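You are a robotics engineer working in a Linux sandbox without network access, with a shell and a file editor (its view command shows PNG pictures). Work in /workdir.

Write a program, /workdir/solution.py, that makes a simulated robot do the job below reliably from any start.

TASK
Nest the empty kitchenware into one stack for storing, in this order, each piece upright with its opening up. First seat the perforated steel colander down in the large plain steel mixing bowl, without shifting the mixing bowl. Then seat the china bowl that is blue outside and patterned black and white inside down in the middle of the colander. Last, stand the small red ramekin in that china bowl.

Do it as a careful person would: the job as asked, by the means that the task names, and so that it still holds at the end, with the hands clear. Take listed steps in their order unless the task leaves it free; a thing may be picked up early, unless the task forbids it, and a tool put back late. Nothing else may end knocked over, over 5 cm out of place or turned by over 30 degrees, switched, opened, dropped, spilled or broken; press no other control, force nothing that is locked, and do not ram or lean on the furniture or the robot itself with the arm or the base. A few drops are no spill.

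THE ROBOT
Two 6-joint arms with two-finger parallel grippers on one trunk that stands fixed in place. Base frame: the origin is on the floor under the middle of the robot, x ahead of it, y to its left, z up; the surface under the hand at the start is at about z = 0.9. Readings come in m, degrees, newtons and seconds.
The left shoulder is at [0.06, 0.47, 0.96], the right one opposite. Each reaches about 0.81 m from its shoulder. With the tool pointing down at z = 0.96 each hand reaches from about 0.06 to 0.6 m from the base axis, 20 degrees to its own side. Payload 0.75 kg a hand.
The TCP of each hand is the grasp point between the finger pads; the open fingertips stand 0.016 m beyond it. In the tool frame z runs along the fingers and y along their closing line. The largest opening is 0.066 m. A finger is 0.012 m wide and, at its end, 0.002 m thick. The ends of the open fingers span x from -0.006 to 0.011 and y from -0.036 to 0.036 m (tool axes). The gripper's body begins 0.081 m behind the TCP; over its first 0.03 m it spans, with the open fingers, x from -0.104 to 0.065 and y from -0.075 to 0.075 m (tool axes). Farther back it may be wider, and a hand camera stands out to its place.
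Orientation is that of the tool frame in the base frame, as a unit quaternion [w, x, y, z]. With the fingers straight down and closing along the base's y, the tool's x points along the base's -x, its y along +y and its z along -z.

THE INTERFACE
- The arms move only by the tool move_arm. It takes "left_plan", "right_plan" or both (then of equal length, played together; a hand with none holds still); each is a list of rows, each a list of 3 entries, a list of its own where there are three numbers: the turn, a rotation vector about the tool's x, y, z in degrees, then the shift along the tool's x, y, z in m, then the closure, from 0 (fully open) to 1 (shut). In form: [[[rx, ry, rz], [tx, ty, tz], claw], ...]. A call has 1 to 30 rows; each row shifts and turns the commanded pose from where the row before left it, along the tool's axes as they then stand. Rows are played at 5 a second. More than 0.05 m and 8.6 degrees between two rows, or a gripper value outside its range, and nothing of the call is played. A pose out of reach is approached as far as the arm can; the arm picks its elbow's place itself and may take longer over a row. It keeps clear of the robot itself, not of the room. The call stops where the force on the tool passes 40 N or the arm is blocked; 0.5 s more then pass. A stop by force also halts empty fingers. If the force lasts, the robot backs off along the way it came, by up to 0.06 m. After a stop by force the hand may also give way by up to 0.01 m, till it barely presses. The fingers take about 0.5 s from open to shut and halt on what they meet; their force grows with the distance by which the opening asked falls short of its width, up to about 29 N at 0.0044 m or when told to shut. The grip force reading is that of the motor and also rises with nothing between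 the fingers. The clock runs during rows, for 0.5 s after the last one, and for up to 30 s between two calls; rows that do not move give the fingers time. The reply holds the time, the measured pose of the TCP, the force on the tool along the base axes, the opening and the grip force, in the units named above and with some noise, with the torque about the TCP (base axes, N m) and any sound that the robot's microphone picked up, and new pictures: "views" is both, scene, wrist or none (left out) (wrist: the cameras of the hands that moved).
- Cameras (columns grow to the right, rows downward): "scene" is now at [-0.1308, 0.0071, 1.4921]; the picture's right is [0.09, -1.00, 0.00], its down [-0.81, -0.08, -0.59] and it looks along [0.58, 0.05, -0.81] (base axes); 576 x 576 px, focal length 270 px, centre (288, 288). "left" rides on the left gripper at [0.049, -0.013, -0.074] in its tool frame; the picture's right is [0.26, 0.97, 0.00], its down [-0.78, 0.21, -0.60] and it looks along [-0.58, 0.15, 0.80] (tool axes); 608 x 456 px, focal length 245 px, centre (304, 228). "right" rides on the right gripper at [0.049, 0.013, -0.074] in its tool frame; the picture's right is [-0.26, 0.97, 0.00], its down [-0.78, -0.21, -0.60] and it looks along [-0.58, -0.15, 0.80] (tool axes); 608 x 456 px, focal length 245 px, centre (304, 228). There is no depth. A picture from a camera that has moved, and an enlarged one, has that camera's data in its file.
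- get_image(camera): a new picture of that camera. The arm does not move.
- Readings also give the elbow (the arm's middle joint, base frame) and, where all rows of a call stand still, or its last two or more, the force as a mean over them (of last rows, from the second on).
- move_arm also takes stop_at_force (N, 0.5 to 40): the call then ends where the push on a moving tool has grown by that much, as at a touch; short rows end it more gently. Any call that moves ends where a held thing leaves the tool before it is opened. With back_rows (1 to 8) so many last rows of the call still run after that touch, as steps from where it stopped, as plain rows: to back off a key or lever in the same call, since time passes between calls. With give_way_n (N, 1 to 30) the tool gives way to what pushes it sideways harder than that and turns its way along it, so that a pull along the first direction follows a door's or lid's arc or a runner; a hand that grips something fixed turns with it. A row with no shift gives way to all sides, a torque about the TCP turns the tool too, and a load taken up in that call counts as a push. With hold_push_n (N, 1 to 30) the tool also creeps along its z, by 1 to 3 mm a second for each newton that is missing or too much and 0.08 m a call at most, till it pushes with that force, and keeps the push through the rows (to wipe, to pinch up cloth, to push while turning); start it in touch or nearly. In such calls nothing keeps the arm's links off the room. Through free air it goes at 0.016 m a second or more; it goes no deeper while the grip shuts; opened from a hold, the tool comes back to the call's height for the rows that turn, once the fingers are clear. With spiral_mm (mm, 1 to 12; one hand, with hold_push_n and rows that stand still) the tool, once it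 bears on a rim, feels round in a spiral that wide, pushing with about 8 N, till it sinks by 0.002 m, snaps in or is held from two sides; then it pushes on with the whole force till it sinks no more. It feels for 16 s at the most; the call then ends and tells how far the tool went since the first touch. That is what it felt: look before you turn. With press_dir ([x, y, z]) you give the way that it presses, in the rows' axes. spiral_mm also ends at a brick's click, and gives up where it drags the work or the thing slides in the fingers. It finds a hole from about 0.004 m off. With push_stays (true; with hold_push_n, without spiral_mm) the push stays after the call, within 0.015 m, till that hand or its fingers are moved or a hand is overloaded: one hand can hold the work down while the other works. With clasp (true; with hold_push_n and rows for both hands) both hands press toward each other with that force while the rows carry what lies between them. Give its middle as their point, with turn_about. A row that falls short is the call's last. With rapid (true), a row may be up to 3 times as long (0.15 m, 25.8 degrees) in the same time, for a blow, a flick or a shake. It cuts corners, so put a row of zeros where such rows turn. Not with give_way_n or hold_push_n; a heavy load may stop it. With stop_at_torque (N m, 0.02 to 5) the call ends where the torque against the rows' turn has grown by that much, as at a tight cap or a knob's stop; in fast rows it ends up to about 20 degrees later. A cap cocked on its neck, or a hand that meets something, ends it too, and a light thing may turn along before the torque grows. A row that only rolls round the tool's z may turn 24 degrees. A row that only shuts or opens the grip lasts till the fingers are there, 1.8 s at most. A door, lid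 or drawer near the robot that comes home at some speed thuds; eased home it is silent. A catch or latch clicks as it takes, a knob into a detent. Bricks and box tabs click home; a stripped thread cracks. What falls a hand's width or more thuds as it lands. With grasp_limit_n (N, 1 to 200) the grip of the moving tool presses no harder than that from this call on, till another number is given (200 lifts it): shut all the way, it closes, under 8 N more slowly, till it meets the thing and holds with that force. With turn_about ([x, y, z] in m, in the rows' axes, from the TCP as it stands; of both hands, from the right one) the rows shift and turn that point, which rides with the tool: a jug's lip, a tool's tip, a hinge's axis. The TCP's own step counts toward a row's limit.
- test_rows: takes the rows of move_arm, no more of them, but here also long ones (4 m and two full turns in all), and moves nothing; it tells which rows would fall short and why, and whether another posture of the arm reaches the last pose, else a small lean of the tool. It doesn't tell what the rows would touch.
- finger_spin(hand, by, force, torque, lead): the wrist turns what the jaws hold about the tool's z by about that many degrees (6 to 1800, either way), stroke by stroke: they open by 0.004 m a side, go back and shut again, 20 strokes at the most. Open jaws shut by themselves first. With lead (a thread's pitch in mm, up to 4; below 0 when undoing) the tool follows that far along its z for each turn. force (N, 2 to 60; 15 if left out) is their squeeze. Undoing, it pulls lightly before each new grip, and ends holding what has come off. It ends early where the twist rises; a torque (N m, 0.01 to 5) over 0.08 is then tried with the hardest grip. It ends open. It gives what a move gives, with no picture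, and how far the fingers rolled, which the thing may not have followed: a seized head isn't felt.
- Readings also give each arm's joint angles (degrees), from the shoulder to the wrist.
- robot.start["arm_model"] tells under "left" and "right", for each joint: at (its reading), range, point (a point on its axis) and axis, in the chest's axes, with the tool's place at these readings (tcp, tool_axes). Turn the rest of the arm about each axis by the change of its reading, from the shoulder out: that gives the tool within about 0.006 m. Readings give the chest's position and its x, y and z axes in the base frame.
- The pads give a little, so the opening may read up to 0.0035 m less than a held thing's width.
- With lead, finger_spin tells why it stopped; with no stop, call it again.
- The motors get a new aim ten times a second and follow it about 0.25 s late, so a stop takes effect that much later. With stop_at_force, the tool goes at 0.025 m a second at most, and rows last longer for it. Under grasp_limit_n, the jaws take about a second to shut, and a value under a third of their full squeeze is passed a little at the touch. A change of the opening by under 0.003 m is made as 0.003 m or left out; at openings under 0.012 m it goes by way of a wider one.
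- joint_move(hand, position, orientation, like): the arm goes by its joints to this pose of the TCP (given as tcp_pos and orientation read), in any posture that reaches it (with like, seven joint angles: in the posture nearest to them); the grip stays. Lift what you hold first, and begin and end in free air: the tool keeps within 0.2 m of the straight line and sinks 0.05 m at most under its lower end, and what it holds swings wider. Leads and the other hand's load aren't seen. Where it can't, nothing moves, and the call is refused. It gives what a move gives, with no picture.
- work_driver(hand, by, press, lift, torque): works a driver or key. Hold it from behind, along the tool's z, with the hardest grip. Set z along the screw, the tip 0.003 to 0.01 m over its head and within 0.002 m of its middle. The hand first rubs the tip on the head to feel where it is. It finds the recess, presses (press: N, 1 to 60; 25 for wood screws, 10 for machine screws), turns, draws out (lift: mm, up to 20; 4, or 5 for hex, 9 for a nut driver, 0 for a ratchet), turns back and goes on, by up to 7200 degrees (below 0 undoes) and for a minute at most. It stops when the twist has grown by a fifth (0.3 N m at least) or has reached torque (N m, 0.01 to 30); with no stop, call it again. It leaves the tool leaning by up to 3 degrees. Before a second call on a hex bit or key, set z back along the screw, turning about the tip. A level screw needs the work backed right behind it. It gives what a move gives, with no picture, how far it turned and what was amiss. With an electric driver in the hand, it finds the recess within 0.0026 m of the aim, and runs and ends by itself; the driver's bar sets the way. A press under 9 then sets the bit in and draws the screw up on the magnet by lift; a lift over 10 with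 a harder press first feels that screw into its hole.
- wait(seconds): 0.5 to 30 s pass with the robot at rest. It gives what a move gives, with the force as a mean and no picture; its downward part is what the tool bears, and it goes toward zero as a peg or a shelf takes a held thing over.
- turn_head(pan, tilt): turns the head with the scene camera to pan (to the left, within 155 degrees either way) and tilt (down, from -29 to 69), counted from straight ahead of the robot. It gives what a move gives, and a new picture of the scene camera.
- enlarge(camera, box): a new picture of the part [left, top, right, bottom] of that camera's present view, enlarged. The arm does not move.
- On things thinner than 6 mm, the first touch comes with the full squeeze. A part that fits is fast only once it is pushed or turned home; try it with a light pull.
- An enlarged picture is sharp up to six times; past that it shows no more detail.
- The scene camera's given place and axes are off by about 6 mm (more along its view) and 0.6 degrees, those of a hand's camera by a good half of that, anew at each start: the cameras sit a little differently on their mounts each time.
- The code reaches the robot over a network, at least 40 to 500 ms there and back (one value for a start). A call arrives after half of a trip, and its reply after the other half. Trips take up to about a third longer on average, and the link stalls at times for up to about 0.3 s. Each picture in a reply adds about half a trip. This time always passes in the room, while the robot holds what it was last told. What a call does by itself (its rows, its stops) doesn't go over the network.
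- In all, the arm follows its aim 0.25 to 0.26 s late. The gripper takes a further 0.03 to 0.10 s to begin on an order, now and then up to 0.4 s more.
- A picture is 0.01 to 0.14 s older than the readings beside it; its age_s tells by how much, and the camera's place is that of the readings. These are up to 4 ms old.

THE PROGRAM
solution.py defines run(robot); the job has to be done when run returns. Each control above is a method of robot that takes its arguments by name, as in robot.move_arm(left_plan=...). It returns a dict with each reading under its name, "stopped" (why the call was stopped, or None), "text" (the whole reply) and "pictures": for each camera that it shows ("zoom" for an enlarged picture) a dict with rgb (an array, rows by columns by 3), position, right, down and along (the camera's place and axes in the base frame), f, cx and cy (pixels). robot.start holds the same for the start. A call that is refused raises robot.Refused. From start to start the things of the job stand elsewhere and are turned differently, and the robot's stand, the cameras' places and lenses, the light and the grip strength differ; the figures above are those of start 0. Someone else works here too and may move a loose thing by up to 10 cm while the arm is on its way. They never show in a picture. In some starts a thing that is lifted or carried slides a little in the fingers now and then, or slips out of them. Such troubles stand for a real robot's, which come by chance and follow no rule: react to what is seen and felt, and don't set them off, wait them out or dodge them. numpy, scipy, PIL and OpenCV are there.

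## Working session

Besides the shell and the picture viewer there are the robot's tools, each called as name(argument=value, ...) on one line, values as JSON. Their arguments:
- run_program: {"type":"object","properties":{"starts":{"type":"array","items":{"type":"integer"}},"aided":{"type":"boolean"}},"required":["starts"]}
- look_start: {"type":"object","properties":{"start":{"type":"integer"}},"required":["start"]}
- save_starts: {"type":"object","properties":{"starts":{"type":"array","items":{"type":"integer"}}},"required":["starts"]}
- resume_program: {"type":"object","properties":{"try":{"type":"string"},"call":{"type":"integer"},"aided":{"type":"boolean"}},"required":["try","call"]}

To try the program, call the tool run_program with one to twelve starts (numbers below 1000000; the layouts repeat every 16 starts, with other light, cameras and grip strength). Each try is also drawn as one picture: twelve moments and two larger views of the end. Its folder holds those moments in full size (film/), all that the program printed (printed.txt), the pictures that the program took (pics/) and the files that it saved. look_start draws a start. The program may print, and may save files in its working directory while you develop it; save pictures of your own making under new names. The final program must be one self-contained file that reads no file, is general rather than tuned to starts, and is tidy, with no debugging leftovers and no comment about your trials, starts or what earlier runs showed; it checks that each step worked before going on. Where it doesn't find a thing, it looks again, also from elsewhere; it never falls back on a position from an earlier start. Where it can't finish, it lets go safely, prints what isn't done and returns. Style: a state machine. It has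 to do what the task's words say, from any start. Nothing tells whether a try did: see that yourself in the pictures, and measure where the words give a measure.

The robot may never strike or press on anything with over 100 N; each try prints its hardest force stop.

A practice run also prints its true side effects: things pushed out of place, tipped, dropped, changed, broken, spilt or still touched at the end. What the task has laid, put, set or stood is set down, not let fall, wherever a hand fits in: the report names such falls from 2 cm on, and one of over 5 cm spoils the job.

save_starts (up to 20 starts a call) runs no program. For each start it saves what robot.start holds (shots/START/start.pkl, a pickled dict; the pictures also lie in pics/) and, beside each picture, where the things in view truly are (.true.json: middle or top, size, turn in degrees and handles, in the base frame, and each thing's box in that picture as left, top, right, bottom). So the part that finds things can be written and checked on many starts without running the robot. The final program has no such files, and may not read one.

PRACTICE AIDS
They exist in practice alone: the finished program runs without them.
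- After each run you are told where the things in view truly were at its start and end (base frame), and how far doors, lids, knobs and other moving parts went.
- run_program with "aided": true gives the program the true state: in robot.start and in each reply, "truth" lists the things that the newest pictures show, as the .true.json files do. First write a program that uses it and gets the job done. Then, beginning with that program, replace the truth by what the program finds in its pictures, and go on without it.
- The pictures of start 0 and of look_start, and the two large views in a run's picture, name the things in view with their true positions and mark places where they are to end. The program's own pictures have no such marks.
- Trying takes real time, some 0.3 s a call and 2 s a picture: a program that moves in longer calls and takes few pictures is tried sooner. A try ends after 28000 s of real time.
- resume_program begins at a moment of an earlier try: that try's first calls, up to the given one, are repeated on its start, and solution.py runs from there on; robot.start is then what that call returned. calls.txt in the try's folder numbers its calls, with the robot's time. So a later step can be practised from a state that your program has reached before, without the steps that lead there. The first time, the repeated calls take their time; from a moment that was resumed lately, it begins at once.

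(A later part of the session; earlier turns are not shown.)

View /tmp/m1039.png

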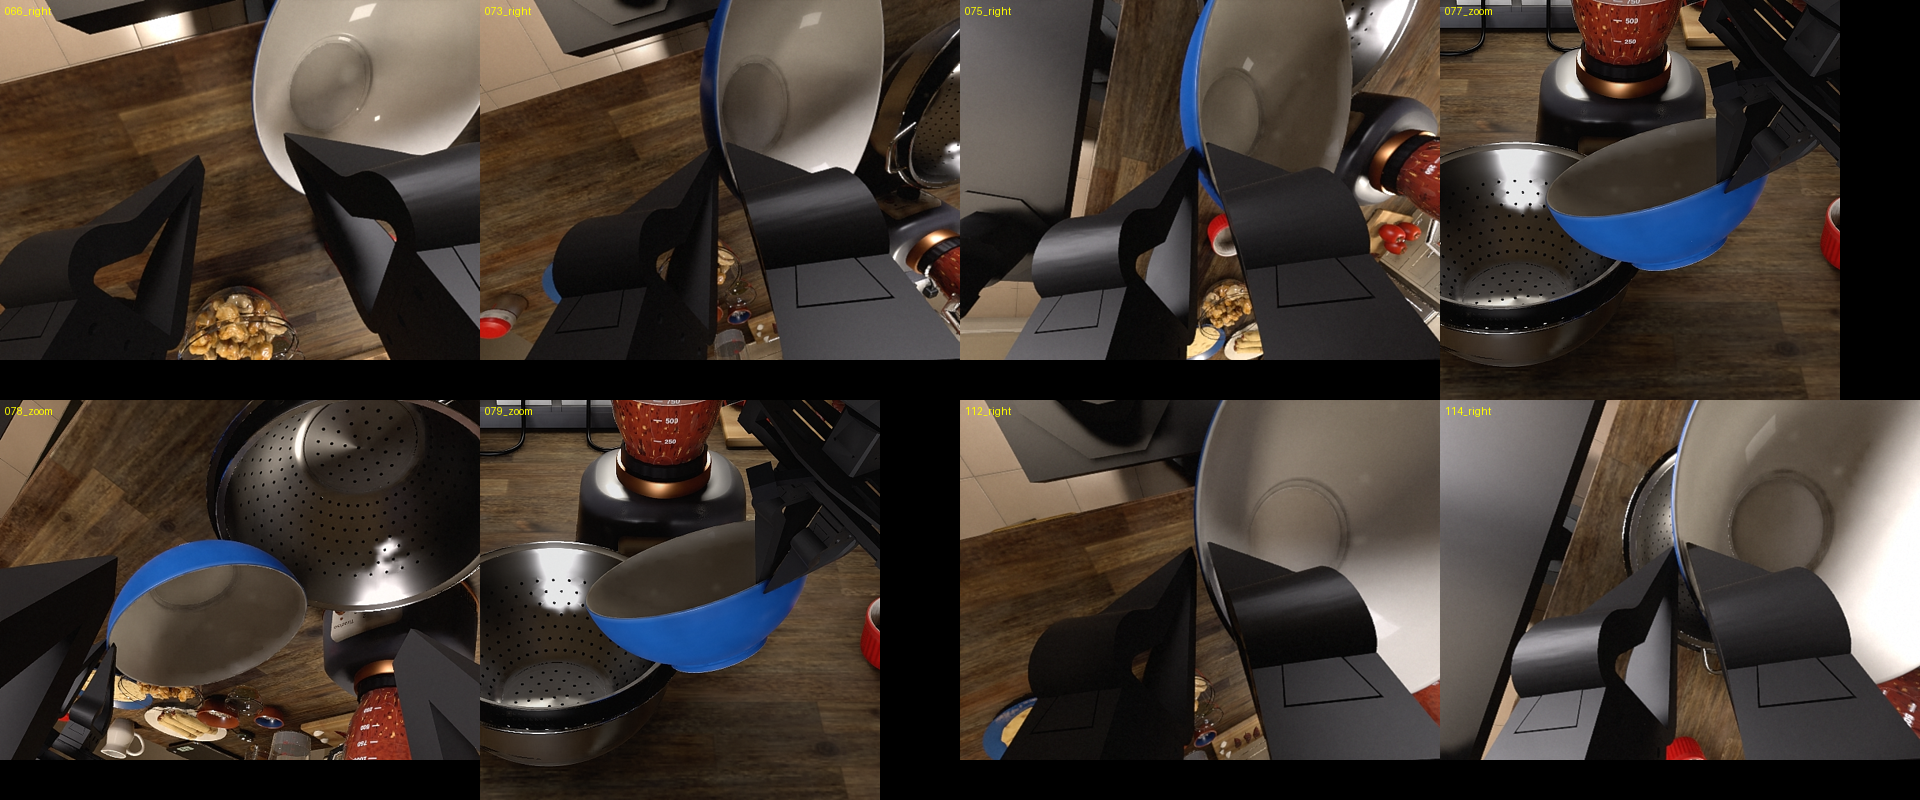

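```bash
cd /workdir && sed -n 1,520p solution.py
```

```text
"""Nest the colander, the china bowl and the ramekin in the steel mixing bowl.

Every piece is round, so it is found by fitting its rim to a picture, and it is
carried by a pinch on its rim. The states of the job are

    survey -> next_piece -> locate -> locate_stack -> choose_pinch -> sight_stack -> approach
           -> close_in -> grasp -> lift -> carry -> lower -> release -> inspect -> next_piece

with straighten for a piece that lies crooked in the stack, set_aside for one that keeps the
stack from standing upright, and recover after any step that fails.
"""
from collections import namedtuple
from contextlib import suppress
from copy import copy
from dataclasses import dataclass
from itertools import combinations, product

import cv2
import numpy as np
from scipy.spatial.transform import Rotation

UP = np.array([0.0, 0.0, 1.0])
COUNTER_Z = 0.9
WORK_AREA = ((0.17, 0.86), (-0.75, 0.66))       # x and y limits of the search
FULL_GAP = 0.066
TIP = 0.016                     # fingertips beyond the TCP

Rim = namedtuple('Rim', 'centre axis')      # middle of a piece's rim, and its up direction
Pose = namedtuple('Pose', 'p R')            # place, and axes as columns
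Standing = namedtuple('Standing', 'ware rim')
UNMOVED = Pose(np.zeros(3), np.eye(3))

# A round edge, depth under the rim. It shows from where the way to the eye has more than
# the given share of the direction (outward, upward).
Ring = namedtuple('Ring', 'radius depth outward upward share', defaults=(0.0, 0.0, 0.0, -1.0))


@dataclass(frozen=True)
class Ware:
    """A round vessel. Lengths in m, heights from its foot, angles in degrees."""
    name: str
    rings: tuple                # the edges that a camera sees
    wall: tuple                 # (radius, height) of the outside, from the foot to the rim
    hollow: tuple               # the same for the inside
    pinch_depth: float = 0.0    # of the fingertips under the rim
    pinch_lean: float = 0.0     # of the fingers from the piece's axis, with the wall
    thickness: float = 0.0      # of the wall
    release_gap: float = 0.0    # how far the fingers open inside the stack
    colour: str = ''            # of the outside, if it is not steel
    handle: tuple = ()          # (outward, sideways) along the wire of one of two handles

    @property
    def radius(self):
        return self.wall[-1][0]

    @property
    def height(self):
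        return self.wall[-1][1]

    @property
    def extent(self):
        return max([self.radius] + [np.hypot(*corner) for corner in self.handle])

    def radius_at(self, height):
        radii, heights = np.transpose(self.wall)
        return np.interp(height, heights, radii)

    def floor_at(self, radius):
        return np.interp(radius, *np.transpose(self.hollow))


MIXING_BOWL = Ware(
    'mixing bowl', rings=(Ring(0.1298), Ring(0.1215, 0.004, -0.45, 0.89, 0.4)),
    wall=((0.047, 0), (0.063, 0.01), (0.085, 0.03), (0.102, 0.055), (0.115, 0.085), (0.1225, 0.12), (0.13, 0.125)),
    hollow=((0.045, 0.002), (0.06, 0.0095), (0.083, 0.03), (0.1, 0.055), (0.113, 0.085), (0.121, 0.121),
            (0.128, 0.125)))
COLANDER = Ware(
    'colander', rings=(Ring(0.1203), Ring(0.1122, 0.004, -0.45, 0.89, 0.4)),
    wall=((0.06, 0), (0.056, 0.02), (0.082, 0.04), (0.096, 0.06), (0.107, 0.085), (0.113, 0.12), (0.12, 0.125)),
    hollow=((0.05, 0.023), (0.077, 0.04), (0.091, 0.06), (0.102, 0.085), (0.111, 0.121), (0.118, 0.125)),
    pinch_depth=0.026, pinch_lean=14, thickness=0.002, release_gap=0.034,
    handle=((0.12, -0.032), (0.142, -0.026), (0.147, -0.019), (0.147, 0.019), (0.142, 0.026), (0.12, 0.032)))
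CHINA_BOWL = Ware(
    'china bowl', rings=(Ring(0.0925),),
    wall=((0.04, 0), (0.045, 0.006), (0.064, 0.02), (0.079, 0.036), (0.089, 0.055), (0.094, 0.075)),
    hollow=((0.04, 0.0065), (0.058, 0.02), (0.074, 0.036), (0.085, 0.055), (0.091, 0.075)),
    pinch_depth=0.026, pinch_lean=16, thickness=0.004, release_gap=0.014, colour='blue')
RAMEKIN = Ware(
    'ramekin', rings=(Ring(0.043), Ring(0.0418, 0.046, 1.0, 0.0, 0.15)),
    wall=((0.04, 0), (0.043, 0.005), (0.045, 0.046)),
    hollow=((0.036, 0.005), (0.041, 0.046)),
    pinch_depth=0.018, pinch_lean=4, thickness=0.005, release_gap=0.018, colour='red')
ORDER = (MIXING_BOWL, COLANDER, CHINA_BOWL, RAMEKIN)


# ---------------------------------------------------------------- geometry

def unit(v):
    return v / np.maximum(np.linalg.norm(v, axis=-1, keepdims=True), 1e-12)


def dot(a, b):
    return np.sum(a * b, axis=-1)


def level_distance(a, b):
    return np.linalg.norm((a - b)[..., :2], axis=-1)


def turn(vector):
    return Rotation.from_rotvec(vector).as_matrix()


def turn_vector(matrix):
    return Rotation.from_matrix(matrix).as_rotvec()


def degrees_between(a, b):
    return np.degrees(np.arccos(np.clip(dot(a, b), -1, 1)))


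def swing(a, b):
    """The least rotation that takes the direction a to b."""
    return turn(unit(np.cross(a, b)) * np.radians(degrees_between(a, b)))


def wrapped(angle):
    return (angle + np.pi) % (2 * np.pi) - np.pi


def bearing(vector):
    return np.arctan2(vector[1], vector[0])


def heading(angle):
    return np.array([np.cos(angle), np.sin(angle), 0.0])


def area_round(point, reach):
    return [(value - reach, value + reach) for value in point[:2]]


def round_angles(count):
    return np.arange(count) * 2 * np.pi / count


def plane_axes(axis):
    """Two directions across an axis; the base's x and y for an upright one."""
    first = unit(np.cross([0.0, 1.0, 1e-6], axis))
    return first, np.cross(axis, first)


def spokes(axis, angles):
    """Directions across one axis or many, at these angles round it."""
    first, second = plane_axes(axis)
    return np.cos(angles)[:, None] * first[..., None, :] + np.sin(angles)[:, None] * second[..., None, :]


def placed(pose, points):
    return pose.p + points @ pose.R.T


def chained(outer, inner):
    return Pose(placed(outer, inner.p), outer.R @ inner.R)


def inverse(pose):
    return Pose(-pose.R.T @ pose.p, pose.R.T)


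def rim_of(frame):
    return Rim(frame.p, frame.R[:, 2])


def rim_frame(rim, outward):
    """The frame at the middle of a rim, with z along its axis and x toward the pinch."""
    x = unit(outward - rim.axis * (outward @ rim.axis))
    return Pose(rim.centre, np.column_stack([x, np.cross(rim.axis, x), rim.axis]))


def foot_of(ware, rim):
    return rim.centre - ware.height * rim.axis


def rim_points(ware, rim):
    return rim.centre + ware.extent * spokes(rim.axis, round_angles(24))


def ware_points(ware):
    """Points all over the outside of a piece, in its rim frame."""
    heights = np.unique(np.r_[np.arange(0, ware.height, 0.005), np.array(ware.wall)[:, 1]])
    rings = ware.radius_at(heights)[:, None, None] * spokes(UP, round_angles(36))
    return (rings + (heights - ware.height)[:, None, None] * UP).reshape(-1, 3)


def handle_points(ware, angle):
    """Points along the wire of both handles in the rim frame, if one of them is at this angle from its x."""
    corners = np.array(ware.handle)
    wire = np.concatenate([np.linspace(a, b, 6, endpoint=False) for a, b in zip(corners, corners[1:])])[2:]
    wire = np.concatenate([wire, -wire])
    return wire[:, :1] * heading(angle) + wire[:, 1:] * heading(angle + np.pi / 2) - 0.005 * UP


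# ---------------------------------------------------------------- pictures

def sample(image, pixels):
    """Values of an image at any array of pixel places; zero outside it."""
    flat = np.clip(np.nan_to_num(pixels), -9, 9999).astype(np.float32).reshape(-1, 2)
    count = len(flat)
    flat = np.pad(flat, ((0, -count % 512), (0, 0))).reshape(-1, 512, 2)
    values = cv2.remap(image, flat, None, cv2.INTER_LINEAR).reshape((-1,) + image.shape[2:])
    return values[:count].reshape(pixels.shape[:-1] + image.shape[2:])


class View:
    """A picture with its camera, its thinned edges and the part of it that nothing known hides."""

    def __init__(self, picture):
        self.rgb = np.asarray(picture['rgb'], np.float32)
        self.eye = np.array(picture['position'], float)
        self.axes = np.array([picture[key] for key in ('right', 'down', 'along')], float)
        self.focal = float(picture['f'])
        self.middle = np.array([picture['cx'], picture['cy']], float) - 0.5
        self.free = np.ones(self.rgb.shape[:2], np.float32)
        self.fields = {}

    def move(self, motion):
        self.eye, self.axes = placed(motion, self.eye), self.axes @ motion.R.T

    def depth(self, points):
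        return np.maximum((points - self.eye) @ self.axes[2], 1e-3)

    def pixel(self, points):
        return (points - self.eye) @ self.axes[:2].T * (self.focal / self.depth(points))[..., None] + self.middle

    def frames(self, points):
        """Whether all these points lie within the picture."""
        pixels = self.pixel(points)
        return bool(np.all((pixels > 0) & (pixels < self.free.shape[::-1])))

    def at_height(self, point, z):
        """Where the line of sight through a point meets a height."""
        return self.eye + (point - self.eye) * (z - self.eye[2]) / (point[2] - self.eye[2])

    def cover(self, points, margin):
        """The part of the picture behind the convex body with these corners, and margin (m) round it."""
        covered = np.zeros_like(self.free)
        points = points[self.depth(points) > 0.004]
        if len(points) > 2:
            hull = cv2.convexHull(np.clip(self.pixel(points), -9999, 9999).astype(np.int32))
            cv2.fillConvexPoly(covered, hull, 1)
            cv2.polylines(covered, [hull], True, 1, 1 + int(2 * margin * self.focal / self.depth(points).max()))
        return covered

    def hide(self, covered):
        self.free, self.fields = self.free * (1 - covered), {}

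    def past(self, ware, rim):
        """This view without what a piece hides."""
        view = copy(self)
        view.hide(self.cover(placed(rim_frame(rim, self.eye - rim.centre), ware_points(ware)), 0.002))
        return view

    def into(self, ware, rim):
        """This view without the near wall of a piece, for a look at what is in it."""
        frame, points = rim_frame(rim, self.eye - rim.centre), ware_points(ware)
        opening = rim.centre + (ware.radius - 0.005) * spokes(rim.axis, round_angles(72))
        view = copy(self)
        view.hide(self.cover(placed(frame, points[points[:, 0] > 0]), 0.002) * (1 - self.cover(opening, 0)))
        return view

    def edges(self, blur):
        """Thin edges, as their strength times the cosine and sine of twice their normal's angle."""
        if not self.fields:
            image = cv2.GaussianBlur(np.log(self.rgb + 14), (0, 0), 1.0)
            gx = cv2.Sobel(image, cv2.CV_32F, 1, 0, scale=1 / 8)
            gy = cv2.Sobel(image, cv2.CV_32F, 0, 1, scale=1 / 8)
            field = cv2.GaussianBlur(np.dstack([dot(gx, gx) - dot(gy, gy), 2 * dot(gx, gy)]), (0, 0), 0.8)
            power = np.linalg.norm(field, axis=-1)
            angle = np.arctan2(field[..., 1], field[..., 0]) / 2
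            step = np.dstack([np.cos(angle), np.sin(angle)])
            grid = np.dstack(np.meshgrid(np.arange(power.shape[1]), np.arange(power.shape[0])))
            crest = (power >= sample(power, grid + step)) & (power > sample(power, grid - step))
            floor = max(0.045 ** 2, 6 * np.median(power))
            self.fields[0] = (field * (crest * self.free / (power + floor))[..., None]).astype(np.float32)
        if blur not in self.fields:
            self.fields[blur] = cv2.GaussianBlur(self.fields[0], (0, 0), blur) * float(blur * np.sqrt(2 * np.pi))
        return self.fields[blur]

    def share_of(self, colour, points):
        """For each row of points, the share of those in free view that have this colour."""
        pixels = self.pixel(points)
        red, green, blue = np.moveaxis(sample(self.rgb, pixels) + 3, -1, 0)
        if colour == 'blue':
            hit = (blue > 1.5 * red) & (blue > 1.15 * green)
        elif colour == 'red':
            hit = (red > 2.3 * green) & (red > 2.0 * blue)
        else:
            hit = (blue > 0.6 * red) & (blue < 1.3 * red) & (green > 25)
        seen = sample(self.free, pixels) > 0.5
        return (hit & seen).sum(-1) / np.maximum(seen.sum(-1), 0.3 * seen.shape[-1])


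class Outline:
    """Rows of points with the direction of an edge through each, as a view would show them."""

    def __init__(self, view, points, tangents):
        self.view, self.points = view, points
        self.normals = unit(np.cross(tangents, points - view.eye))
        across = self.normals @ view.axes[:2].T
        self.metres = np.linalg.norm(across, axis=-1) * view.depth(points) / view.focal
        self.across = unit(across)
        self.pixels = view.pixel(points)
        self.seen = sample(view.free, self.pixels) > 0.5

    @classmethod
    def of_rims(cls, view, ware, centres, axes, count):
        """The rim edges of a piece, one row for each pose."""
        radial = np.tile(spokes(axes, round_angles(count)), (1, len(ware.rings), 1))
        radius, depth, outward, upward, share = np.repeat(np.array(ware.rings), count, 0).T[..., None]
        axes = axes[:, None]
        points = centres[:, None] + radius * radial - depth * axes
        outline = cls(view, points, np.cross(axes, radial))
        outline.seen &= dot(outward * radial + upward * axes, unit(view.eye - points)) > share[:, 0]
        return outline

    def response(self, blur, offsets):
        """How much edge of the right direction lies so many pixels beside each point."""
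        field = sample(self.view.edges(blur), self.pixels[:, :, None] + offsets[:, None] * self.across[:, :, None])
        x, y = self.across[..., :1], self.across[..., 1:]
        return np.clip(field[..., 0] * (x * x - y * y) + field[..., 1] * 2 * x * y, 0, None) * self.seen[..., None]

    def hits(self, blur):
        """For each row, how many of its points lie on edges."""
        return np.minimum(self.response(blur, np.zeros(1))[..., 0] / 0.8, 1).sum(1)


def support(outlines, blur, least=0.3):
    """For each row of the outlines, the share of it in view that lies on edges; least is the share due in view."""
    seen = np.concatenate([outline.seen for outline in outlines], 1)
    return sum(outline.hits(blur) for outline in outlines) / np.maximum(seen.sum(1), least * seen.shape[1])


def fit_rim(views, ware, guess, shift, tilt, least=0.3, pivot=None, strict=False, tries=150):
    """The pose that lays a piece's rim best on the edges of these views, or None if it doesn't show.

    shift (m; one figure, or one for each axis) and tilt (degrees, about the pivot) tell how far off
    the guess may be; the fit is begun from so many tries within that. A strict fit asks for more of
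    the rim: it is to tell whether the piece is there.
    """
    pivot = guess.centre if pivot is None else pivot
    spread = np.r_[np.broadcast_to(shift, 3), np.radians([tilt, tilt])]
    first, second = plane_axes(guess.axis)
    state = np.random.default_rng(0).normal(size=(tries, 5)) * spread
    state[0] = 0
    offsets = np.arange(-3.0, 4.0)

    def poses():
        lean = state[:, 3:4] * first + state[:, 4:] * second
        lift = np.outer(lean @ (pivot - guess.centre), guess.axis)
        return guess.centre + state[:, :3] + lift, unit(guess.axis + lean)

    for blur, rounds, count, keep in ((6, 3, 48, 0.7), (3, 4, 48, 0.4), (1.6, 5, 96, 0.3), (1.0, 5, 180, 0)):
        for _ in range(rounds):
            centres, axes = poses()
            stiffness, force = np.diag(spread ** -2), -(state / spread ** 2)[..., None]
            for view in views:
                outline = Outline.of_rims(view, ware, centres, axes, count)
                pull = outline.response(blur, offsets * blur) ** 2 * np.exp(-offsets ** 2 / 6)
                total = pull.sum(-1) + 1e-9
                miss = pull @ offsets / total * blur * outline.metres
                weight = np.minimum(total, 1) / (blur * outline.metres + 1e-6) ** 2 * 24 / count
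                lever = outline.points - (pivot + state[:, None, :3])
                rise = dot(outline.normals, axes[:, None])
                slopes = np.dstack([outline.normals, -rise * (lever @ first), -rise * (lever @ second)])
                weighted = (slopes * weight[..., None]).transpose(0, 2, 1)
                stiffness, force = stiffness + weighted @ slopes, force + weighted @ miss[..., None]
            state = state + np.linalg.solve(stiffness, force)[..., 0]
        scores = support([Outline.of_rims(view, ware, *poses(), count) for view in views], max(blur * 0.7, 1.2), least)
        order = np.argsort(0.004 * np.sum((state / spread) ** 2, 1) - scores)[:max(1, int(keep * len(state)))]
        state = state[order]
    centres, axes = poses()
    return judged(ware, Rim(centres[0], axes[0]), scores[order[0]], strict)


def judged(ware, rim, score, strict):
    """The rim, if enough of it lies on edges; a steel one is partly lost in what it mirrors."""
    enough = (0.5 if ware.colour else 0.33) + 0.13 * strict
    return rim if score > enough else None


def colour_match(view, ware, centres, axis=UP):
    """How well places in a view show a piece's coloured wall (facing the camera) and its white inside."""
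    toward = unit(np.cross(axis, np.cross(view.eye - centres, axis)))[:, None]
    angles = np.linspace(-1.1, 1.1, 9)[:, None]
    near = np.cos(angles) * toward + np.sin(angles) * np.cross(axis, toward)
    outside = [centres[:, None] + ware.radius_at(ware.height - depth) * near - depth * axis for depth in (0.012, 0.022)]
    inside = [centres[:, None] - part * ware.radius * near for part in (0.6, 0.8)]
    return view.share_of(ware.colour, np.concatenate(outside, 1)) * view.share_of('white', np.concatenate(inside, 1))


def likely_places(view, ware, z, area, count):
    """The places in an area where a view is most like an upright piece with its rim at the height z."""
    step = 0.005
    xs, ys = (np.arange(low, high, step) for low, high in area)
    centres = np.stack(np.meshgrid(xs, ys, [z], indexing='ij'), -1).reshape(-1, 3)
    blur = float(np.clip(np.round(0.003 * view.focal / np.median(view.depth(centres)), 1), 1.2, 6))
    score = np.concatenate([support([Outline.of_rims(view, ware, part, UP[None], 40)], blur)
                            for part in np.array_split(centres, 1 + len(centres) // 4000)])
    if ware.colour:
        score = score * (0.3 + colour_match(view, ware, centres))
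    places = []
    for _ in range(count):
        places.append(centres[score.argmax()])
        score[level_distance(centres, places[-1]) < 0.6 * ware.radius] = -1
    return places


def inner_pixels(view, ware, rim):
    """Places in a view all over a piece's opening."""
    radii = ware.radius * spokes(rim.axis, round_angles(24))
    return view.pixel(np.concatenate([rim.centre + part * radii for part in (0.15, 0.3, 0.45, 0.6, 0.75)]))


def looks_like_steel(view, ware, rim):
    """Steel mirrors the room, so it is not much brighter inside than the picture as a whole."""
    return np.median(sample(view.rgb, inner_pixels(view, ware, rim))) < 2.4 * np.median(view.rgb)


def speckle(view, ware, rim, size):
    """How strongly round spots of this size (m) stand out inside a piece."""
    scale = float(view.focal / view.depth(rim.centre))
    image = cv2.GaussianBlur(np.log(view.rgb.mean(-1) + 14), (0, 0), size * scale)
    xx, yy, xy = (cv2.Sobel(image, cv2.CV_32F, *orders) for orders in ((2, 0), (0, 2), (1, 1)))
    spots = (np.abs(xx + yy) / 2 - np.hypot((xx - yy) / 2, xy)) * (size * scale) ** 2 / 4
    width, pixels = int(0.012 * scale) | 1, inner_pixels(view, ware, rim)
    strongest = sample(cv2.dilate(spots, np.ones((width, width))), pixels)
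    return np.percentile(np.r_[0, strongest[sample(view.free, pixels) > 0.5]], 75)


def find_handles(view, ware, rim):
    """The bearing of a piece's pair of handles, and how well they show there."""
    angles = np.radians(np.arange(0.0, 180.0, 1.5))
    wires = placed(rim_frame(rim, heading(0)), np.array([handle_points(ware, angle) for angle in angles]))
    runs = np.gradient(wires.reshape(len(angles), 2, -1, 3), axis=2).reshape(wires.shape)
    score = support([Outline(view, wires, unit(runs))], 3.0)
    return angles[score.argmax()], score.max() - np.median(score)


# ---------------------------------------------------------------- the arms

EMPTY_GAP = 0.0007              # shut fingers that read less hold nothing
RESERVE = 0.017                 # kept from the ends of the reach: a straight arm reads its friction as a large force
EASE = 0.015                    # kept besides, where it can be


def box(xs, ys, zs):
    return np.array(list(product(xs, ys, zs)), float)


def fingers(gap):
    """Corners of the two wedge-shaped fingers in the tool frame."""
    corners = np.concatenate([box((-0.004, 0.009), (0, 0.002), (TIP,)),
                              box((-0.028, 0.028), (0.005, 0.026), (-0.052,)),
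                              box((-0.02, 0.02), (0.007, 0.026), (-0.08,))]) + [0, gap / 2, 0]
    return corners, corners * [1, -1, 1]


GRIPPER_BODY = (box((-0.021, 0.021), (-0.077, 0.077), (-0.079, -0.107)),        # rail
                box((0.02, 0.064), (-0.025, 0.025), (-0.074, -0.1)),            # hand camera
                box((-0.124, -0.04), (-0.025, 0.025), (-0.096, -0.145)),        # bracket opposite it
                box((-0.04, 0.04), (-0.035, 0.035), (-0.107, -0.22)))           # wrist


def hand_points(gap):
    """Points all over the gripper, in the tool frame."""
    points = [np.linspace(a, b, 25 if max(a[2], b[2]) > 0 else 7)
              for part in fingers(gap) + GRIPPER_BODY for a, b in combinations(part, 2)]
    points = np.unique(np.concatenate(points).round(4), axis=0)
    return points[np.unique((points / [0.006, 0.002, 0.003]).round(), axis=0, return_index=True)[1]]


def opening_points(gap):
    """The same, with the way that the fingertips take as they open to this gap."""
    passed = np.concatenate([hand_points(part * gap) for part in (0.25, 0.5, 0.75)])
    return np.concatenate([hand_points(gap), passed[passed[:, 2] > TIP - 0.005]])


def backed(pose, distance):
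    """The pose drawn back along the fingers."""
    return Pose(pose.p - distance * pose.R[:, 2], pose.R)


class Setback(Exception):
    """A step did not work."""


class Arm:
    """One arm: what it reaches, what it last read, and moves through poses of the TCP."""

    def __init__(self, robot, hand):
        self.robot, self.hand = robot, hand
        self.sign = 1 if hand == 'left' else -1
        model = robot.start['arm_model'][hand]
        shoulder, elbow, wrist = (np.array(model['point'][joint]) for joint in (1, 3, 5))
        self.shoulder = robot.start['chest position'] + shoulder @ np.array(robot.start['chest axes'])
        self.upper_length, self.fore_length = np.linalg.norm(elbow - shoulder), np.linalg.norm(wrist - elbow)
        self.hand_length = np.linalg.norm(model['tcp'] - wrist)
        self.most_bend, self.most_roll = (np.radians(model['range'][joint][1]) for joint in (5, 6))
        self.reserve = RESERVE          # grows when a move near the end of the reach is stopped
        self.stops = 0                  # how many of the last moves were stopped, one after the other
        self.rest = Pose(self.shoulder + [0.24, 0, 0.2], np.diag([-1.0, 1.0, -1.0]))
        self.read(robot.start)
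        self.aim = self.pose            # the commanded pose
        self.opening = FULL_GAP         # the commanded gap

    def read(self, reply):
        w, x, y, z = reply[self.hand + '_orientation']
        self.pose = Pose(np.array(reply[self.hand + '_tcp_pos']), Rotation.from_quat([x, y, z, w]).as_matrix())
        self.elbow = np.array(reply[self.hand + '_elbow'])
```

```bash
cd /workdir && sed -n 520,960p solution.py
```

```text
        self.elbow = np.array(reply[self.hand + '_elbow'])
        self.gap = reply[self.hand + '_finger_gap']

    @property
    def holding(self):
        return self.opening == 0 and self.gap > EMPTY_GAP

    def wrist(self, pose):
        return pose.p - self.hand_length * pose.R[:, 2]

    def forearm(self, pose):
        """The direction of the forearm for this pose, with the elbow up."""
        line = self.wrist(pose) - self.shoulder
        distance = np.linalg.norm(line)
        cosine = (distance ** 2 + self.fore_length ** 2 - self.upper_length ** 2) / (2 * distance * self.fore_length)
        return turn(np.arccos(min(cosine, 1)) * heading(bearing(line) + np.pi / 2)) @ line / distance

    def overreach(self, pose):
        """By how much a pose is too far away or bends the wrist too far; below zero if it is within reach."""
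        stretch = np.linalg.norm(self.wrist(pose) - self.shoulder) - self.upper_length - self.fore_length
        bend = np.arccos(self.forearm(pose) @ pose.R[:, 2]) - self.most_bend
        return max(stretch, bend * self.hand_length) + self.reserve

    def roll(self, pose):
        """How far the hand is rolled about its fingers, as a share of what the wrist allows."""
        hinge = np.cross(self.forearm(pose), pose.R[:, 2]) @ pose.R
        return abs(np.arctan2(hinge[0], hinge[1])) / self.most_roll

    def crowds_shoulder(self, pose):
        rail = placed(pose, GRIPPER_BODY[0])
        return level_distance(rail, self.shoulder).min() < 0.11 and rail[:, 2].min() < self.shoulder[2] + 0.15

    def leant(self, pose, pivot, ease=EASE):
        """The pose, turned about a point so that the wrist comes toward the shoulder, until it is within reach."""
        step = turn(np.radians(1.0) * heading(bearing(self.shoulder - pivot) + np.pi / 2))
        for _ in range(50):
            if self.overreach(pose) <= -ease:
                break
            pose = Pose(pivot + step @ (pose.p - pivot), step @ pose.R)
        return pose

    def pointing(self, point, ease=EASE / 3):
        """The pose with the fingertips at a point and the fingers as steep as the reach allows."""
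        upright = turn(bearing(point - self.shoulder) * UP) @ self.rest.R
        return self.leant(Pose(point + TIP * UP, upright), point, ease)

    def lookout(self, target):
        """A pose on this arm's side from which the hand camera looks down on a place."""
        inward = heading(bearing(self.shoulder - target))
        distance = np.clip(level_distance(self.shoulder, target) - 0.2, 0.1, 0.36)
        for height in np.arange(1.36, 1.2, -0.01):
            pitch = min(np.arctan2(height - target[2], distance) + np.radians(22), np.radians(100))
            along, sideways = -np.cos(pitch) * inward - np.sin(pitch) * UP, np.cross(inward, UP)
            axes = np.column_stack([np.cross(sideways, along), sideways, along])
            pose = Pose(target + distance * inward + (height - target[2]) * UP + axes @ [-0.05, 0, 0.075], axes)
            if self.overreach(pose) < -EASE:
                break
        return pose

    def parts(self):
        """The gripper and the forearm as convex bodies."""
        forearm = np.concatenate([joint + box(*[(-0.035, 0.035)] * 3) for joint in (self.wrist(self.pose), self.elbow)])
        return [placed(self.pose, part) for part in fingers(self.gap) + GRIPPER_BODY] + [forearm]

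    def row(self, goal):
        step = chained(inverse(self.aim), goal)
        self.aim = goal
        return [np.degrees(turn_vector(step.R)).tolist(), step.p.tolist(), 1 - self.opening / FULL_GAP]

    def play(self, poses):
        """Command these poses, one a row."""
        for first in range(0, len(poses), 30):
            before = self.aim
            try:
                reply = self.robot.move_arm(**{self.hand + '_plan': [self.row(p) for p in poses[first:first + 30]]})
            except self.robot.Refused as refusal:
                self.aim = before
                raise Setback(f'a move was refused: {refusal}')
            self.read(reply)
            self.stops = self.stops + 1 if reply['stopped'] else 0
            if reply['stopped'] or 'out of reach' in reply['text']:
                slipped = self.opening == 0 and not self.holding
                if not slipped and self.overreach(self.pose) > -2 * EASE:
                    self.reserve += EASE / 2
                self.aim = self.pose
                raise Setback(f'a move ended early: {reply["stopped"] or "out of reach"}')

    def travel(self, goals, step=0.03):
        """Go through poses at up to step m a row, easing in and out, and keeping within reach on the way."""
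        path = [self.aim] + goals
        turns = [turn_vector(a.R.T @ b.R) for a, b in zip(path, path[1:])]
        marks = np.cumsum([0] + [max(np.linalg.norm(b.p - a.p) / step,
                                     np.degrees(np.linalg.norm(spin)) / min(6.5, 300 * step), 1e-6)
                                 for a, b, spin in zip(path, path[1:], turns)])
        speeds = np.ones(int(np.ceil(marks[-1])) + 1)
        speeds[[0, -1]] = 0.5
        poses = []
        for mark in np.cumsum(speeds) / speeds.sum() * marks[-1]:
            leg = min(np.searchsorted(marks, mark), len(goals)) - 1
            part = (mark - marks[leg]) / (marks[leg + 1] - marks[leg])
            a, b = path[leg], path[leg + 1]
            pose = Pose(a.p + part * (b.p - a.p), a.R @ turn(part * turns[leg]))
            poses.append(self.leant(pose, pose.p, -EASE / 2))
        self.play(poses + poses[-1:])

    def steer(self, goals, step):
        """Travel with the command as far beyond each goal as the soft arm now trails it."""
        lead, twist = np.clip(self.aim.p - self.pose.p, -0.035, 0.035), self.aim.R @ self.pose.R.T
        self.travel([Pose(goal.p + lead, twist @ goal.R) for goal in goals], step)

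    def set_gap(self, opening):
        self.opening = opening
        self.play([self.aim] * 5)

    def park(self):
        if np.linalg.norm(self.aim.p - self.rest.p) > 0.01:
            self.travel([self.rest], 0.04)


# ---------------------------------------------------------------- planning

APPROACH_GAPS = {0.046: 0.0, 0.03: 0.015, 0.018: 0.025}     # of the fingers, each with its cost
HOVER = 0.045                   # fingertips over the rim for the look before a pinch
CLEARANCE = 0.04                # of what is carried, over the stack
MOST_ROLL = 0.85                # of what the wrist allows

# astride and grip are the tool's poses in the rim frame before and after the fingers shut;
# body holds the piece's points in that frame.
Pinch = namedtuple('Pinch', 'arm outward astride grip cost gap body', defaults=(None,))
Seating = namedtuple('Seating', 'frame side rise cost')


def headroom(points, things, margin):
    """How far points could sink before one comes within margin (sideways) of these pieces or the counter."""
    room = points[:, 2].min() - COUNTER_Z
    for ware, rim in things:
        offsets = points - rim.centre
        height = offsets @ rim.axis
        distance = np.sqrt(np.maximum(dot(offsets, offsets) - height ** 2, 0))
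        over = distance < ware.extent + margin
        if over.any():
            room = min(room, np.min(height[over] + ware.height - ware.floor_at(distance[over] + margin)))
    return room


def top_of(things):
    return max(rim_points(*thing)[:, 2].max() for thing in things)


def seat_in(taker, ware):
    """The rim of a piece that is seated in another."""
    return Rim(foot_of(*taker) + taker.ware.floor_at(ware.wall[0][0]) * taker.rim.axis + ware.height * UP, UP)


def nominal_grip(arm, ware, skew, lean=0.0):
    """The tool in the rim frame when it pinches the wall, leaning by skew along it and by lean more than it does."""
    half = ware.pinch_depth / 2
    on_wall = np.array([ware.radius_at(ware.height - half) - ware.thickness / 2, 0, -half])
    upright = np.column_stack([[0, arm.sign, 0], [arm.sign, 0, 0], -UP])
    axes = turn([0, np.radians(ware.pinch_lean + lean), 0]) @ turn([np.radians(arm.sign * skew), 0, 0]) @ upright
    return Pose(on_wall + (half - TIP) * axes[:, 2], axes)


def plan_seating(arm, ware, body, grip, read_grip, stack, side=None):
    """The lowest, most central and level pose for a held piece at which the fingers can open inside the stack.

    grip is the true pose of the tool in the rim frame, read_grip the one by the arm's readings;
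    side is the bearing of the pinch, if that is settled.
    """
    foot = foot_of(ware, seat_in(stack[-1], ware))
    home = bearing(arm.shoulder - foot)
    hand = placed(grip, opening_points(ware.release_gap))
    berth = 0.008 if stack[-1].ware is MIXING_BOWL else 0.005
    if side is None:
        choices = product(home + np.radians(np.arange(-70, 71, 10)), (*range(-24, 0, 3), *range(0, 13)), (0.0,))
    else:
        choices = product((side,), range(-24, 13), (-0.004, -0.002, 0.0, 0.002))
    seatings = []
    for side, tip, off in choices:
        axes = turn(side * UP) @ turn([0, -np.radians(tip), 0])
        frame = Pose(foot + off * heading(side) + ware.height * axes[:, 2], axes)
        touch = -headroom(placed(frame, body), stack, 0.0)
        rise = max(touch, berth - headroom(placed(frame, hand), stack, 0.003))
        frame = Pose(frame.p + rise * UP, axes)
        pose = chained(frame, read_grip)
        over = arm.overreach(pose)
        cost = (rise + (rise - touch) + abs(off) + 0.0002 * abs(tip) + 0.003 * abs(wrapped(side - home))
                + 0.05 * max(0, over + 0.03) + 5 * max(0, over) + max(0, arm.roll(pose) - MOST_ROLL))
        seatings.append(Seating(frame, side, rise, cost))
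    return min(seatings, key=lambda seating: seating.cost)


def plan_pinch(arm, ware, rim, handles, stack, tipped, failed):
    """The most natural pinch on a piece that this arm reaches, clear of its handles and of the stack.

    The fingers lean along the rim as much as the arm needs to reach into the stack afterwards.
    A piece that is lost swings down toward its pinch, so that is turned from the counter's front edge.
    The half of the rim toward a tipped stack is left alone. A pinch like the failed one is taken
    only if there is no good other one.
    """
    body = ware_points(ware)
    grips = {skew: nominal_grip(arm, ware, skew) for skew in (0, 9, 18, 27)}
    costs = {skew: 0.00012 * skew + plan_seating(arm, ware, body, grip, grip, stack).cost
             for skew, grip in grips.items()}
    home = bearing(arm.shoulder - rim.centre)
    safe_x = min(rim.centre[0], stack[0].rim.centre[0])
    options = []
    for skew, lean in product(grips, range(0, 40, 3)):
        astride = nominal_grip(arm, ware, skew, lean)
        for off in range(-75, 76, 5):
            side = home + np.radians(off)
            if handles is not None and abs(wrapped(2 * (side - handles))) / 2 < np.radians(29):
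                continue
            if tipped and heading(side) @ (stack[0].rim.centre - rim.centre) > 0:
                continue
            pose = chained(rim_frame(rim, heading(side)), astride)
            way_in = [pose, backed(pose, 0.035), backed(pose, ware.pinch_depth + HOVER)]
            over, roll = max(map(arm.overreach, way_in)), arm.roll(pose)
            if over < 0 and roll < MOST_ROLL and not arm.crowds_shoulder(pose):
                landing_x = rim.centre[0] + 2 * ware.radius * np.cos(side)
                cost = (costs[skew] + 0.00002 * abs(off) + 0.002 * roll + 0.5 * ware.radius * np.radians(lean)
                        + 0.3 * max(0, over + EASE) + 0.05 * max(0, safe_x - landing_x))
                if failed and failed.arm is arm and degrees_between(failed.outward, heading(side)) < 22:
                    cost += 0.02
                options += [(Pinch(arm, heading(side), astride, grips[skew], cost + narrowing, gap), way_in)
                            for gap, narrowing in APPROACH_GAPS.items()]
    hands = {gap: opening_points(gap) for gap in APPROACH_GAPS}
    for pinch, way_in in sorted(options, key=lambda option: option[0].cost):
        if all(headroom(placed(step, hands[pinch.gap]), stack, pinch.gap / 8) > 0.005 for step in way_in):
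            if ware.handle:
                body = np.concatenate([body, handle_points(ware, handles - bearing(pinch.outward))])
            return pinch._replace(body=body)
    return None


def carrying(arm, ware, grip, frame, ease=EASE):
    """The tool's pose for a held piece in this rim frame, tipped as much more as the arm needs to reach it."""
    return arm.leant(chained(frame, grip), frame.p - ware.height / 2 * frame.R[:, 2], ease)


def passing_over(arm, ware, grip, place, side, top, ease=EASE):
    """The tool's pose that holds a piece over a place, with the piece and the hand clear of the height top."""
    points = np.concatenate([placed(inverse(grip), ware_points(ware)), hand_points(0)])
    frame = Pose(np.r_[place[:2], top + CLEARANCE + ware.height], turn(side * UP))
    for _ in range(3):
        pose = carrying(arm, ware, grip, frame, ease)
        frame = Pose(frame.p + (top + CLEARANCE - placed(pose, points)[:, 2].min()) * UP, frame.R)
    return pose


def rise_over(arm, ware, grip, stack):
    """Poses that lift a held piece higher than the stack; where the reach is short, toward the shoulder."""
    start = chained(arm.pose, inverse(grip))
    middle, side = start.p - ware.height / 2 * start.R[:, 2], bearing(start.R[:, 0])
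    bottom, top = foot_of(ware, rim_of(start))[2], top_of(stack)
    inward = heading(bearing(arm.shoulder - middle))
    poses = []
    for z in np.linspace(min(bottom, top), top, 4):
        level = passing_over(arm, ware, grip, middle, side, z, ease=-np.inf)
        place = middle + inward * np.clip(1.2 * (arm.overreach(level) + EASE), 0, 0.7 * max(0, z + CLEARANCE - bottom))
        if any(level_distance(place, rim.centre) < other.extent + ware.extent + CLEARANCE for other, rim in stack):
            place = middle
        poses.append(passing_over(arm, ware, grip, place, side, z))
    return poses


def rolling_up(arm, ware, pose, rim, outward):
    """Poses from a pinch on a standing piece that tip it over the far edge of its foot, until it hangs."""
    edge = foot_of(ware, rim) - ware.wall[0][0] * outward
    places = [edge + turn(angle * np.cross(outward, UP)) @ (pose.p - edge) for angle in np.radians([0, 10, 25, 40, 55])]
    places.append(places[-1] + CLEARANCE * UP)
    return [arm.leant(Pose(place, pose.R), place, 0.0) for place in places]


def swing_over(arm, ware, grip, place, side, top):
    """Poses that carry a held piece to a place, on an arc round the shoulder."""
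    start = chained(arm.pose, inverse(grip))
    a, b = start.p - ware.height / 2 * start.R[:, 2] - arm.shoulder, place - arm.shoulder
    first_side = bearing(start.R[:, 0])
    poses = []
    for part in np.linspace(0, 1, 9)[1:]:
        angle = bearing(a) + part * wrapped(bearing(b) - bearing(a))
        distance = np.hypot(*a[:2]) + part * (np.hypot(*b[:2]) - np.hypot(*a[:2]))
        poses.append(passing_over(arm, ware, grip, arm.shoulder + distance * heading(angle),
                                  first_side + part * wrapped(side - first_side), top))
    return poses


# ---------------------------------------------------------------- the cameras

HEAD_POSES = ((0, 48), (-25, 48), (25, 48))
SCOUTED = ((0.55, 0.3), (0.62, 0.0), (0.35, 0.0))     # places that a hand camera looks at, on its own side

Sighting = namedtuple('Sighting', 'rim handles')


def steel_sighting(view, ware, rim):
    """A sighting of this steel piece, or None if the rim is another's.

    The mixing bowl is plain inside; the colander shows its fine holes, or else both its handles.
    """
    if not looks_like_steel(view, ware, rim):
        return None
    fine, coarse = (speckle(view, ware, rim, size) for size in (0.0009, 0.003))
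    if ware is MIXING_BOWL:
        return Sighting(rim, None) if fine < 0.06 else None
    handles, strength = find_handles(view, ware, rim)
    return Sighting(rim, handles) if fine - coarse > 0.045 or strength > 0.6 else None


class Camera:
    """A camera, with a correction of its given place and axes."""
    doubt = 1.0                 # how far off it is without that, against the scene camera

    def __init__(self, robot, name, arms):
        self.robot, self.name, self.arms = robot, name, arms
        self.correction = UNMOVED
        self.whole = None

    def view(self, picture):
        """A view in which the arms are left out."""
        view = View(picture)
        for arm in self.arms:
            if arm.hand == self.name:
                for part in arm.parts()[:2]:
                    view.hide(view.cover(part, 0.0015))
        view.move(self.correction)
        for arm in self.arms:
            if arm.hand != self.name:
                for part in arm.parts():
                    if view.depth(part).min() > 0.05:
                        view.hide(view.cover(part, 0.005))
        return view

    def zoom(self, points, margin):
        """An enlarged view of these points and margin (m) round them."""
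        size = np.array(self.whole.free.shape[::-1])
        pixels = self.whole.pixel(points)
        low, high = pixels.min(0), pixels.max(0)
        half = (high - low).max() / 2 + margin * self.whole.focal / self.whole.depth(points).mean()
        half = np.clip(half, size.max() / 12, size.min() / 2)
        middle = np.clip((low + high) / 2, half, size - half)
        corners = [int(round(value)) for value in np.r_[middle - half, middle + half]]
        return self.view(self.robot.enlarge(camera=self.name, box=corners)['pictures']['zoom'])

    def align(self, seen, true):
        """Correct the camera so that a rim that it has seen comes to lie where it truly is."""
        righting = swing(seen.axis, true.axis)
        motion = Pose(true.centre - righting @ seen.centre, righting)
        self.correction = chained(motion, self.correction)
        self.whole.move(motion)

    def levelled(self, rim, z):
        """Where a rim is that is known to be level and at the height z, whatever the camera's own tilt."""
        eye = self.whole.eye
        return Rim(self.whole.at_height(eye + swing(rim.axis, UP) @ (rim.centre - eye), z), UP)

    def examine(self, ware, place, known):
        """What a close look, past the known pieces, shows of this piece standing upright about a place, or None."""
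        guess = Rim(place, UP)
        if not self.whole.frames(rim_points(ware, guess)):
            return None
        view = self.zoom(rim_points(ware, guess), 0.035)
        for other in known:
            if level_distance(other.rim.centre, view.eye) < level_distance(place, view.eye):
                view = view.past(*other)
        rim = fit_rim([view], ware, guess, 0.016, 2.0 * self.doubt, strict=True)
        if not rim or degrees_between(rim.axis, UP) > 7 * self.doubt:
            return None
        if abs((view.eye[2] - place[2]) / (view.eye[2] - rim.centre[2]) - 1) > 0.06 * self.doubt:
            return None
        if not ware.colour:
            return steel_sighting(view, ware, rim)
        return Sighting(rim, None) if colour_match(view, ware, rim.centre[None], rim.axis)[0] > 0.3 else None

    def search(self, ware, z, known, area):
        """Search an area in the last whole view for a piece with its rim at the height z, apart from the known ones."""
        for place in likely_places(self.whole, ware, z, area, 4):
            if all(level_distance(place, rim.centre) > other.radius for other, rim in known):
                sighting = self.examine(ware, place, known)
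                if sighting:
                    return sighting
        return None


class Head(Camera):
    def face(self, pan, tilt):
        self.whole = self.view(self.robot.turn_head(pan=pan, tilt=tilt)['pictures'][self.name])


class HandCamera(Camera):
    """Its correction holds only until its arm moves."""
    doubt = 1.8

    def look(self):
        self.correction = UNMOVED
        self.whole = self.view(self.robot.get_image(camera=self.name)['pictures'][self.name])
        return self.whole


# ---------------------------------------------------------------- the job

MAX_SETBACKS = 7                # for one piece
ON_COUNTER = (0.008, 0.008, 0.002)      # how far off the place of a standing thing may be, along x, y and z
TOUCHDOWN = 0.005               # a piece this near its seat is let go
MOST_DROP = 0.045               # where the hand fits no deeper into the stack, it is let go up to this high
TIPS_GAP = 0.004                # of fingers that are used to push
PRESS = 0.005                   # how far they are aimed beyond what they push on
LOOSE_GAP = 0.022               # the fingers open no wider before they have begun to rise out of the stack
PRIED_GAP = 0.012               # a piece that holds the shut fingers farther apart has swung down in them
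HELD_UP = 0.013                 # a hand that stays this far above its command rests on something
MOST_SHIFT = 0.2                # the stack is looked for this far from its last place
PROPPED = 0.04                  # on the wall of the tipped mixing bowl the colander lies this much higher

Origin = namedtuple('Origin', 'arm frame')      # the arm that first took a piece, and the rim frame that it read


class Job:
    """The state machine. Each state is a method that returns the next state; a Setback leads to recover."""

    def __init__(self, robot):
        self.robot = robot
        self.arms = [Arm(robot, hand) for hand in ('left', 'right')]
        self.head = Head(robot, 'scene', self.arms)
        self.hand_cameras = {arm: HandCamera(robot, arm.hand, self.arms) for arm in self.arms}
        self.stack = []             # what is nested so far, from the mixing bowl up
        self.witnesses = []         # the cameras that are lined up on the stack
        self.setbacks = 0
        self.ware = MIXING_BOWL     # the piece whose turn it is
        self.rim = None             # where it was found
        self.handles = None         # the bearing of its handles
        self.origin = None          # where it first stood
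        self.tipped = False         # whether it keeps the stack from standing upright
        self.arm = None             # the arm that moves it
        self.pinch = None           # the plan for taking it
        self.way_up = []            # the tool's poses from where it took the piece to the height of the carry
        self.way_over = []          # and from there to the stack and down into it
        self.grip = None            # the tool's true pose in the piece's rim frame
        self.read_grip = None       # the same for the tool's pose as it is read
        self.side = None            # the bearing of the pinch over the stack
```

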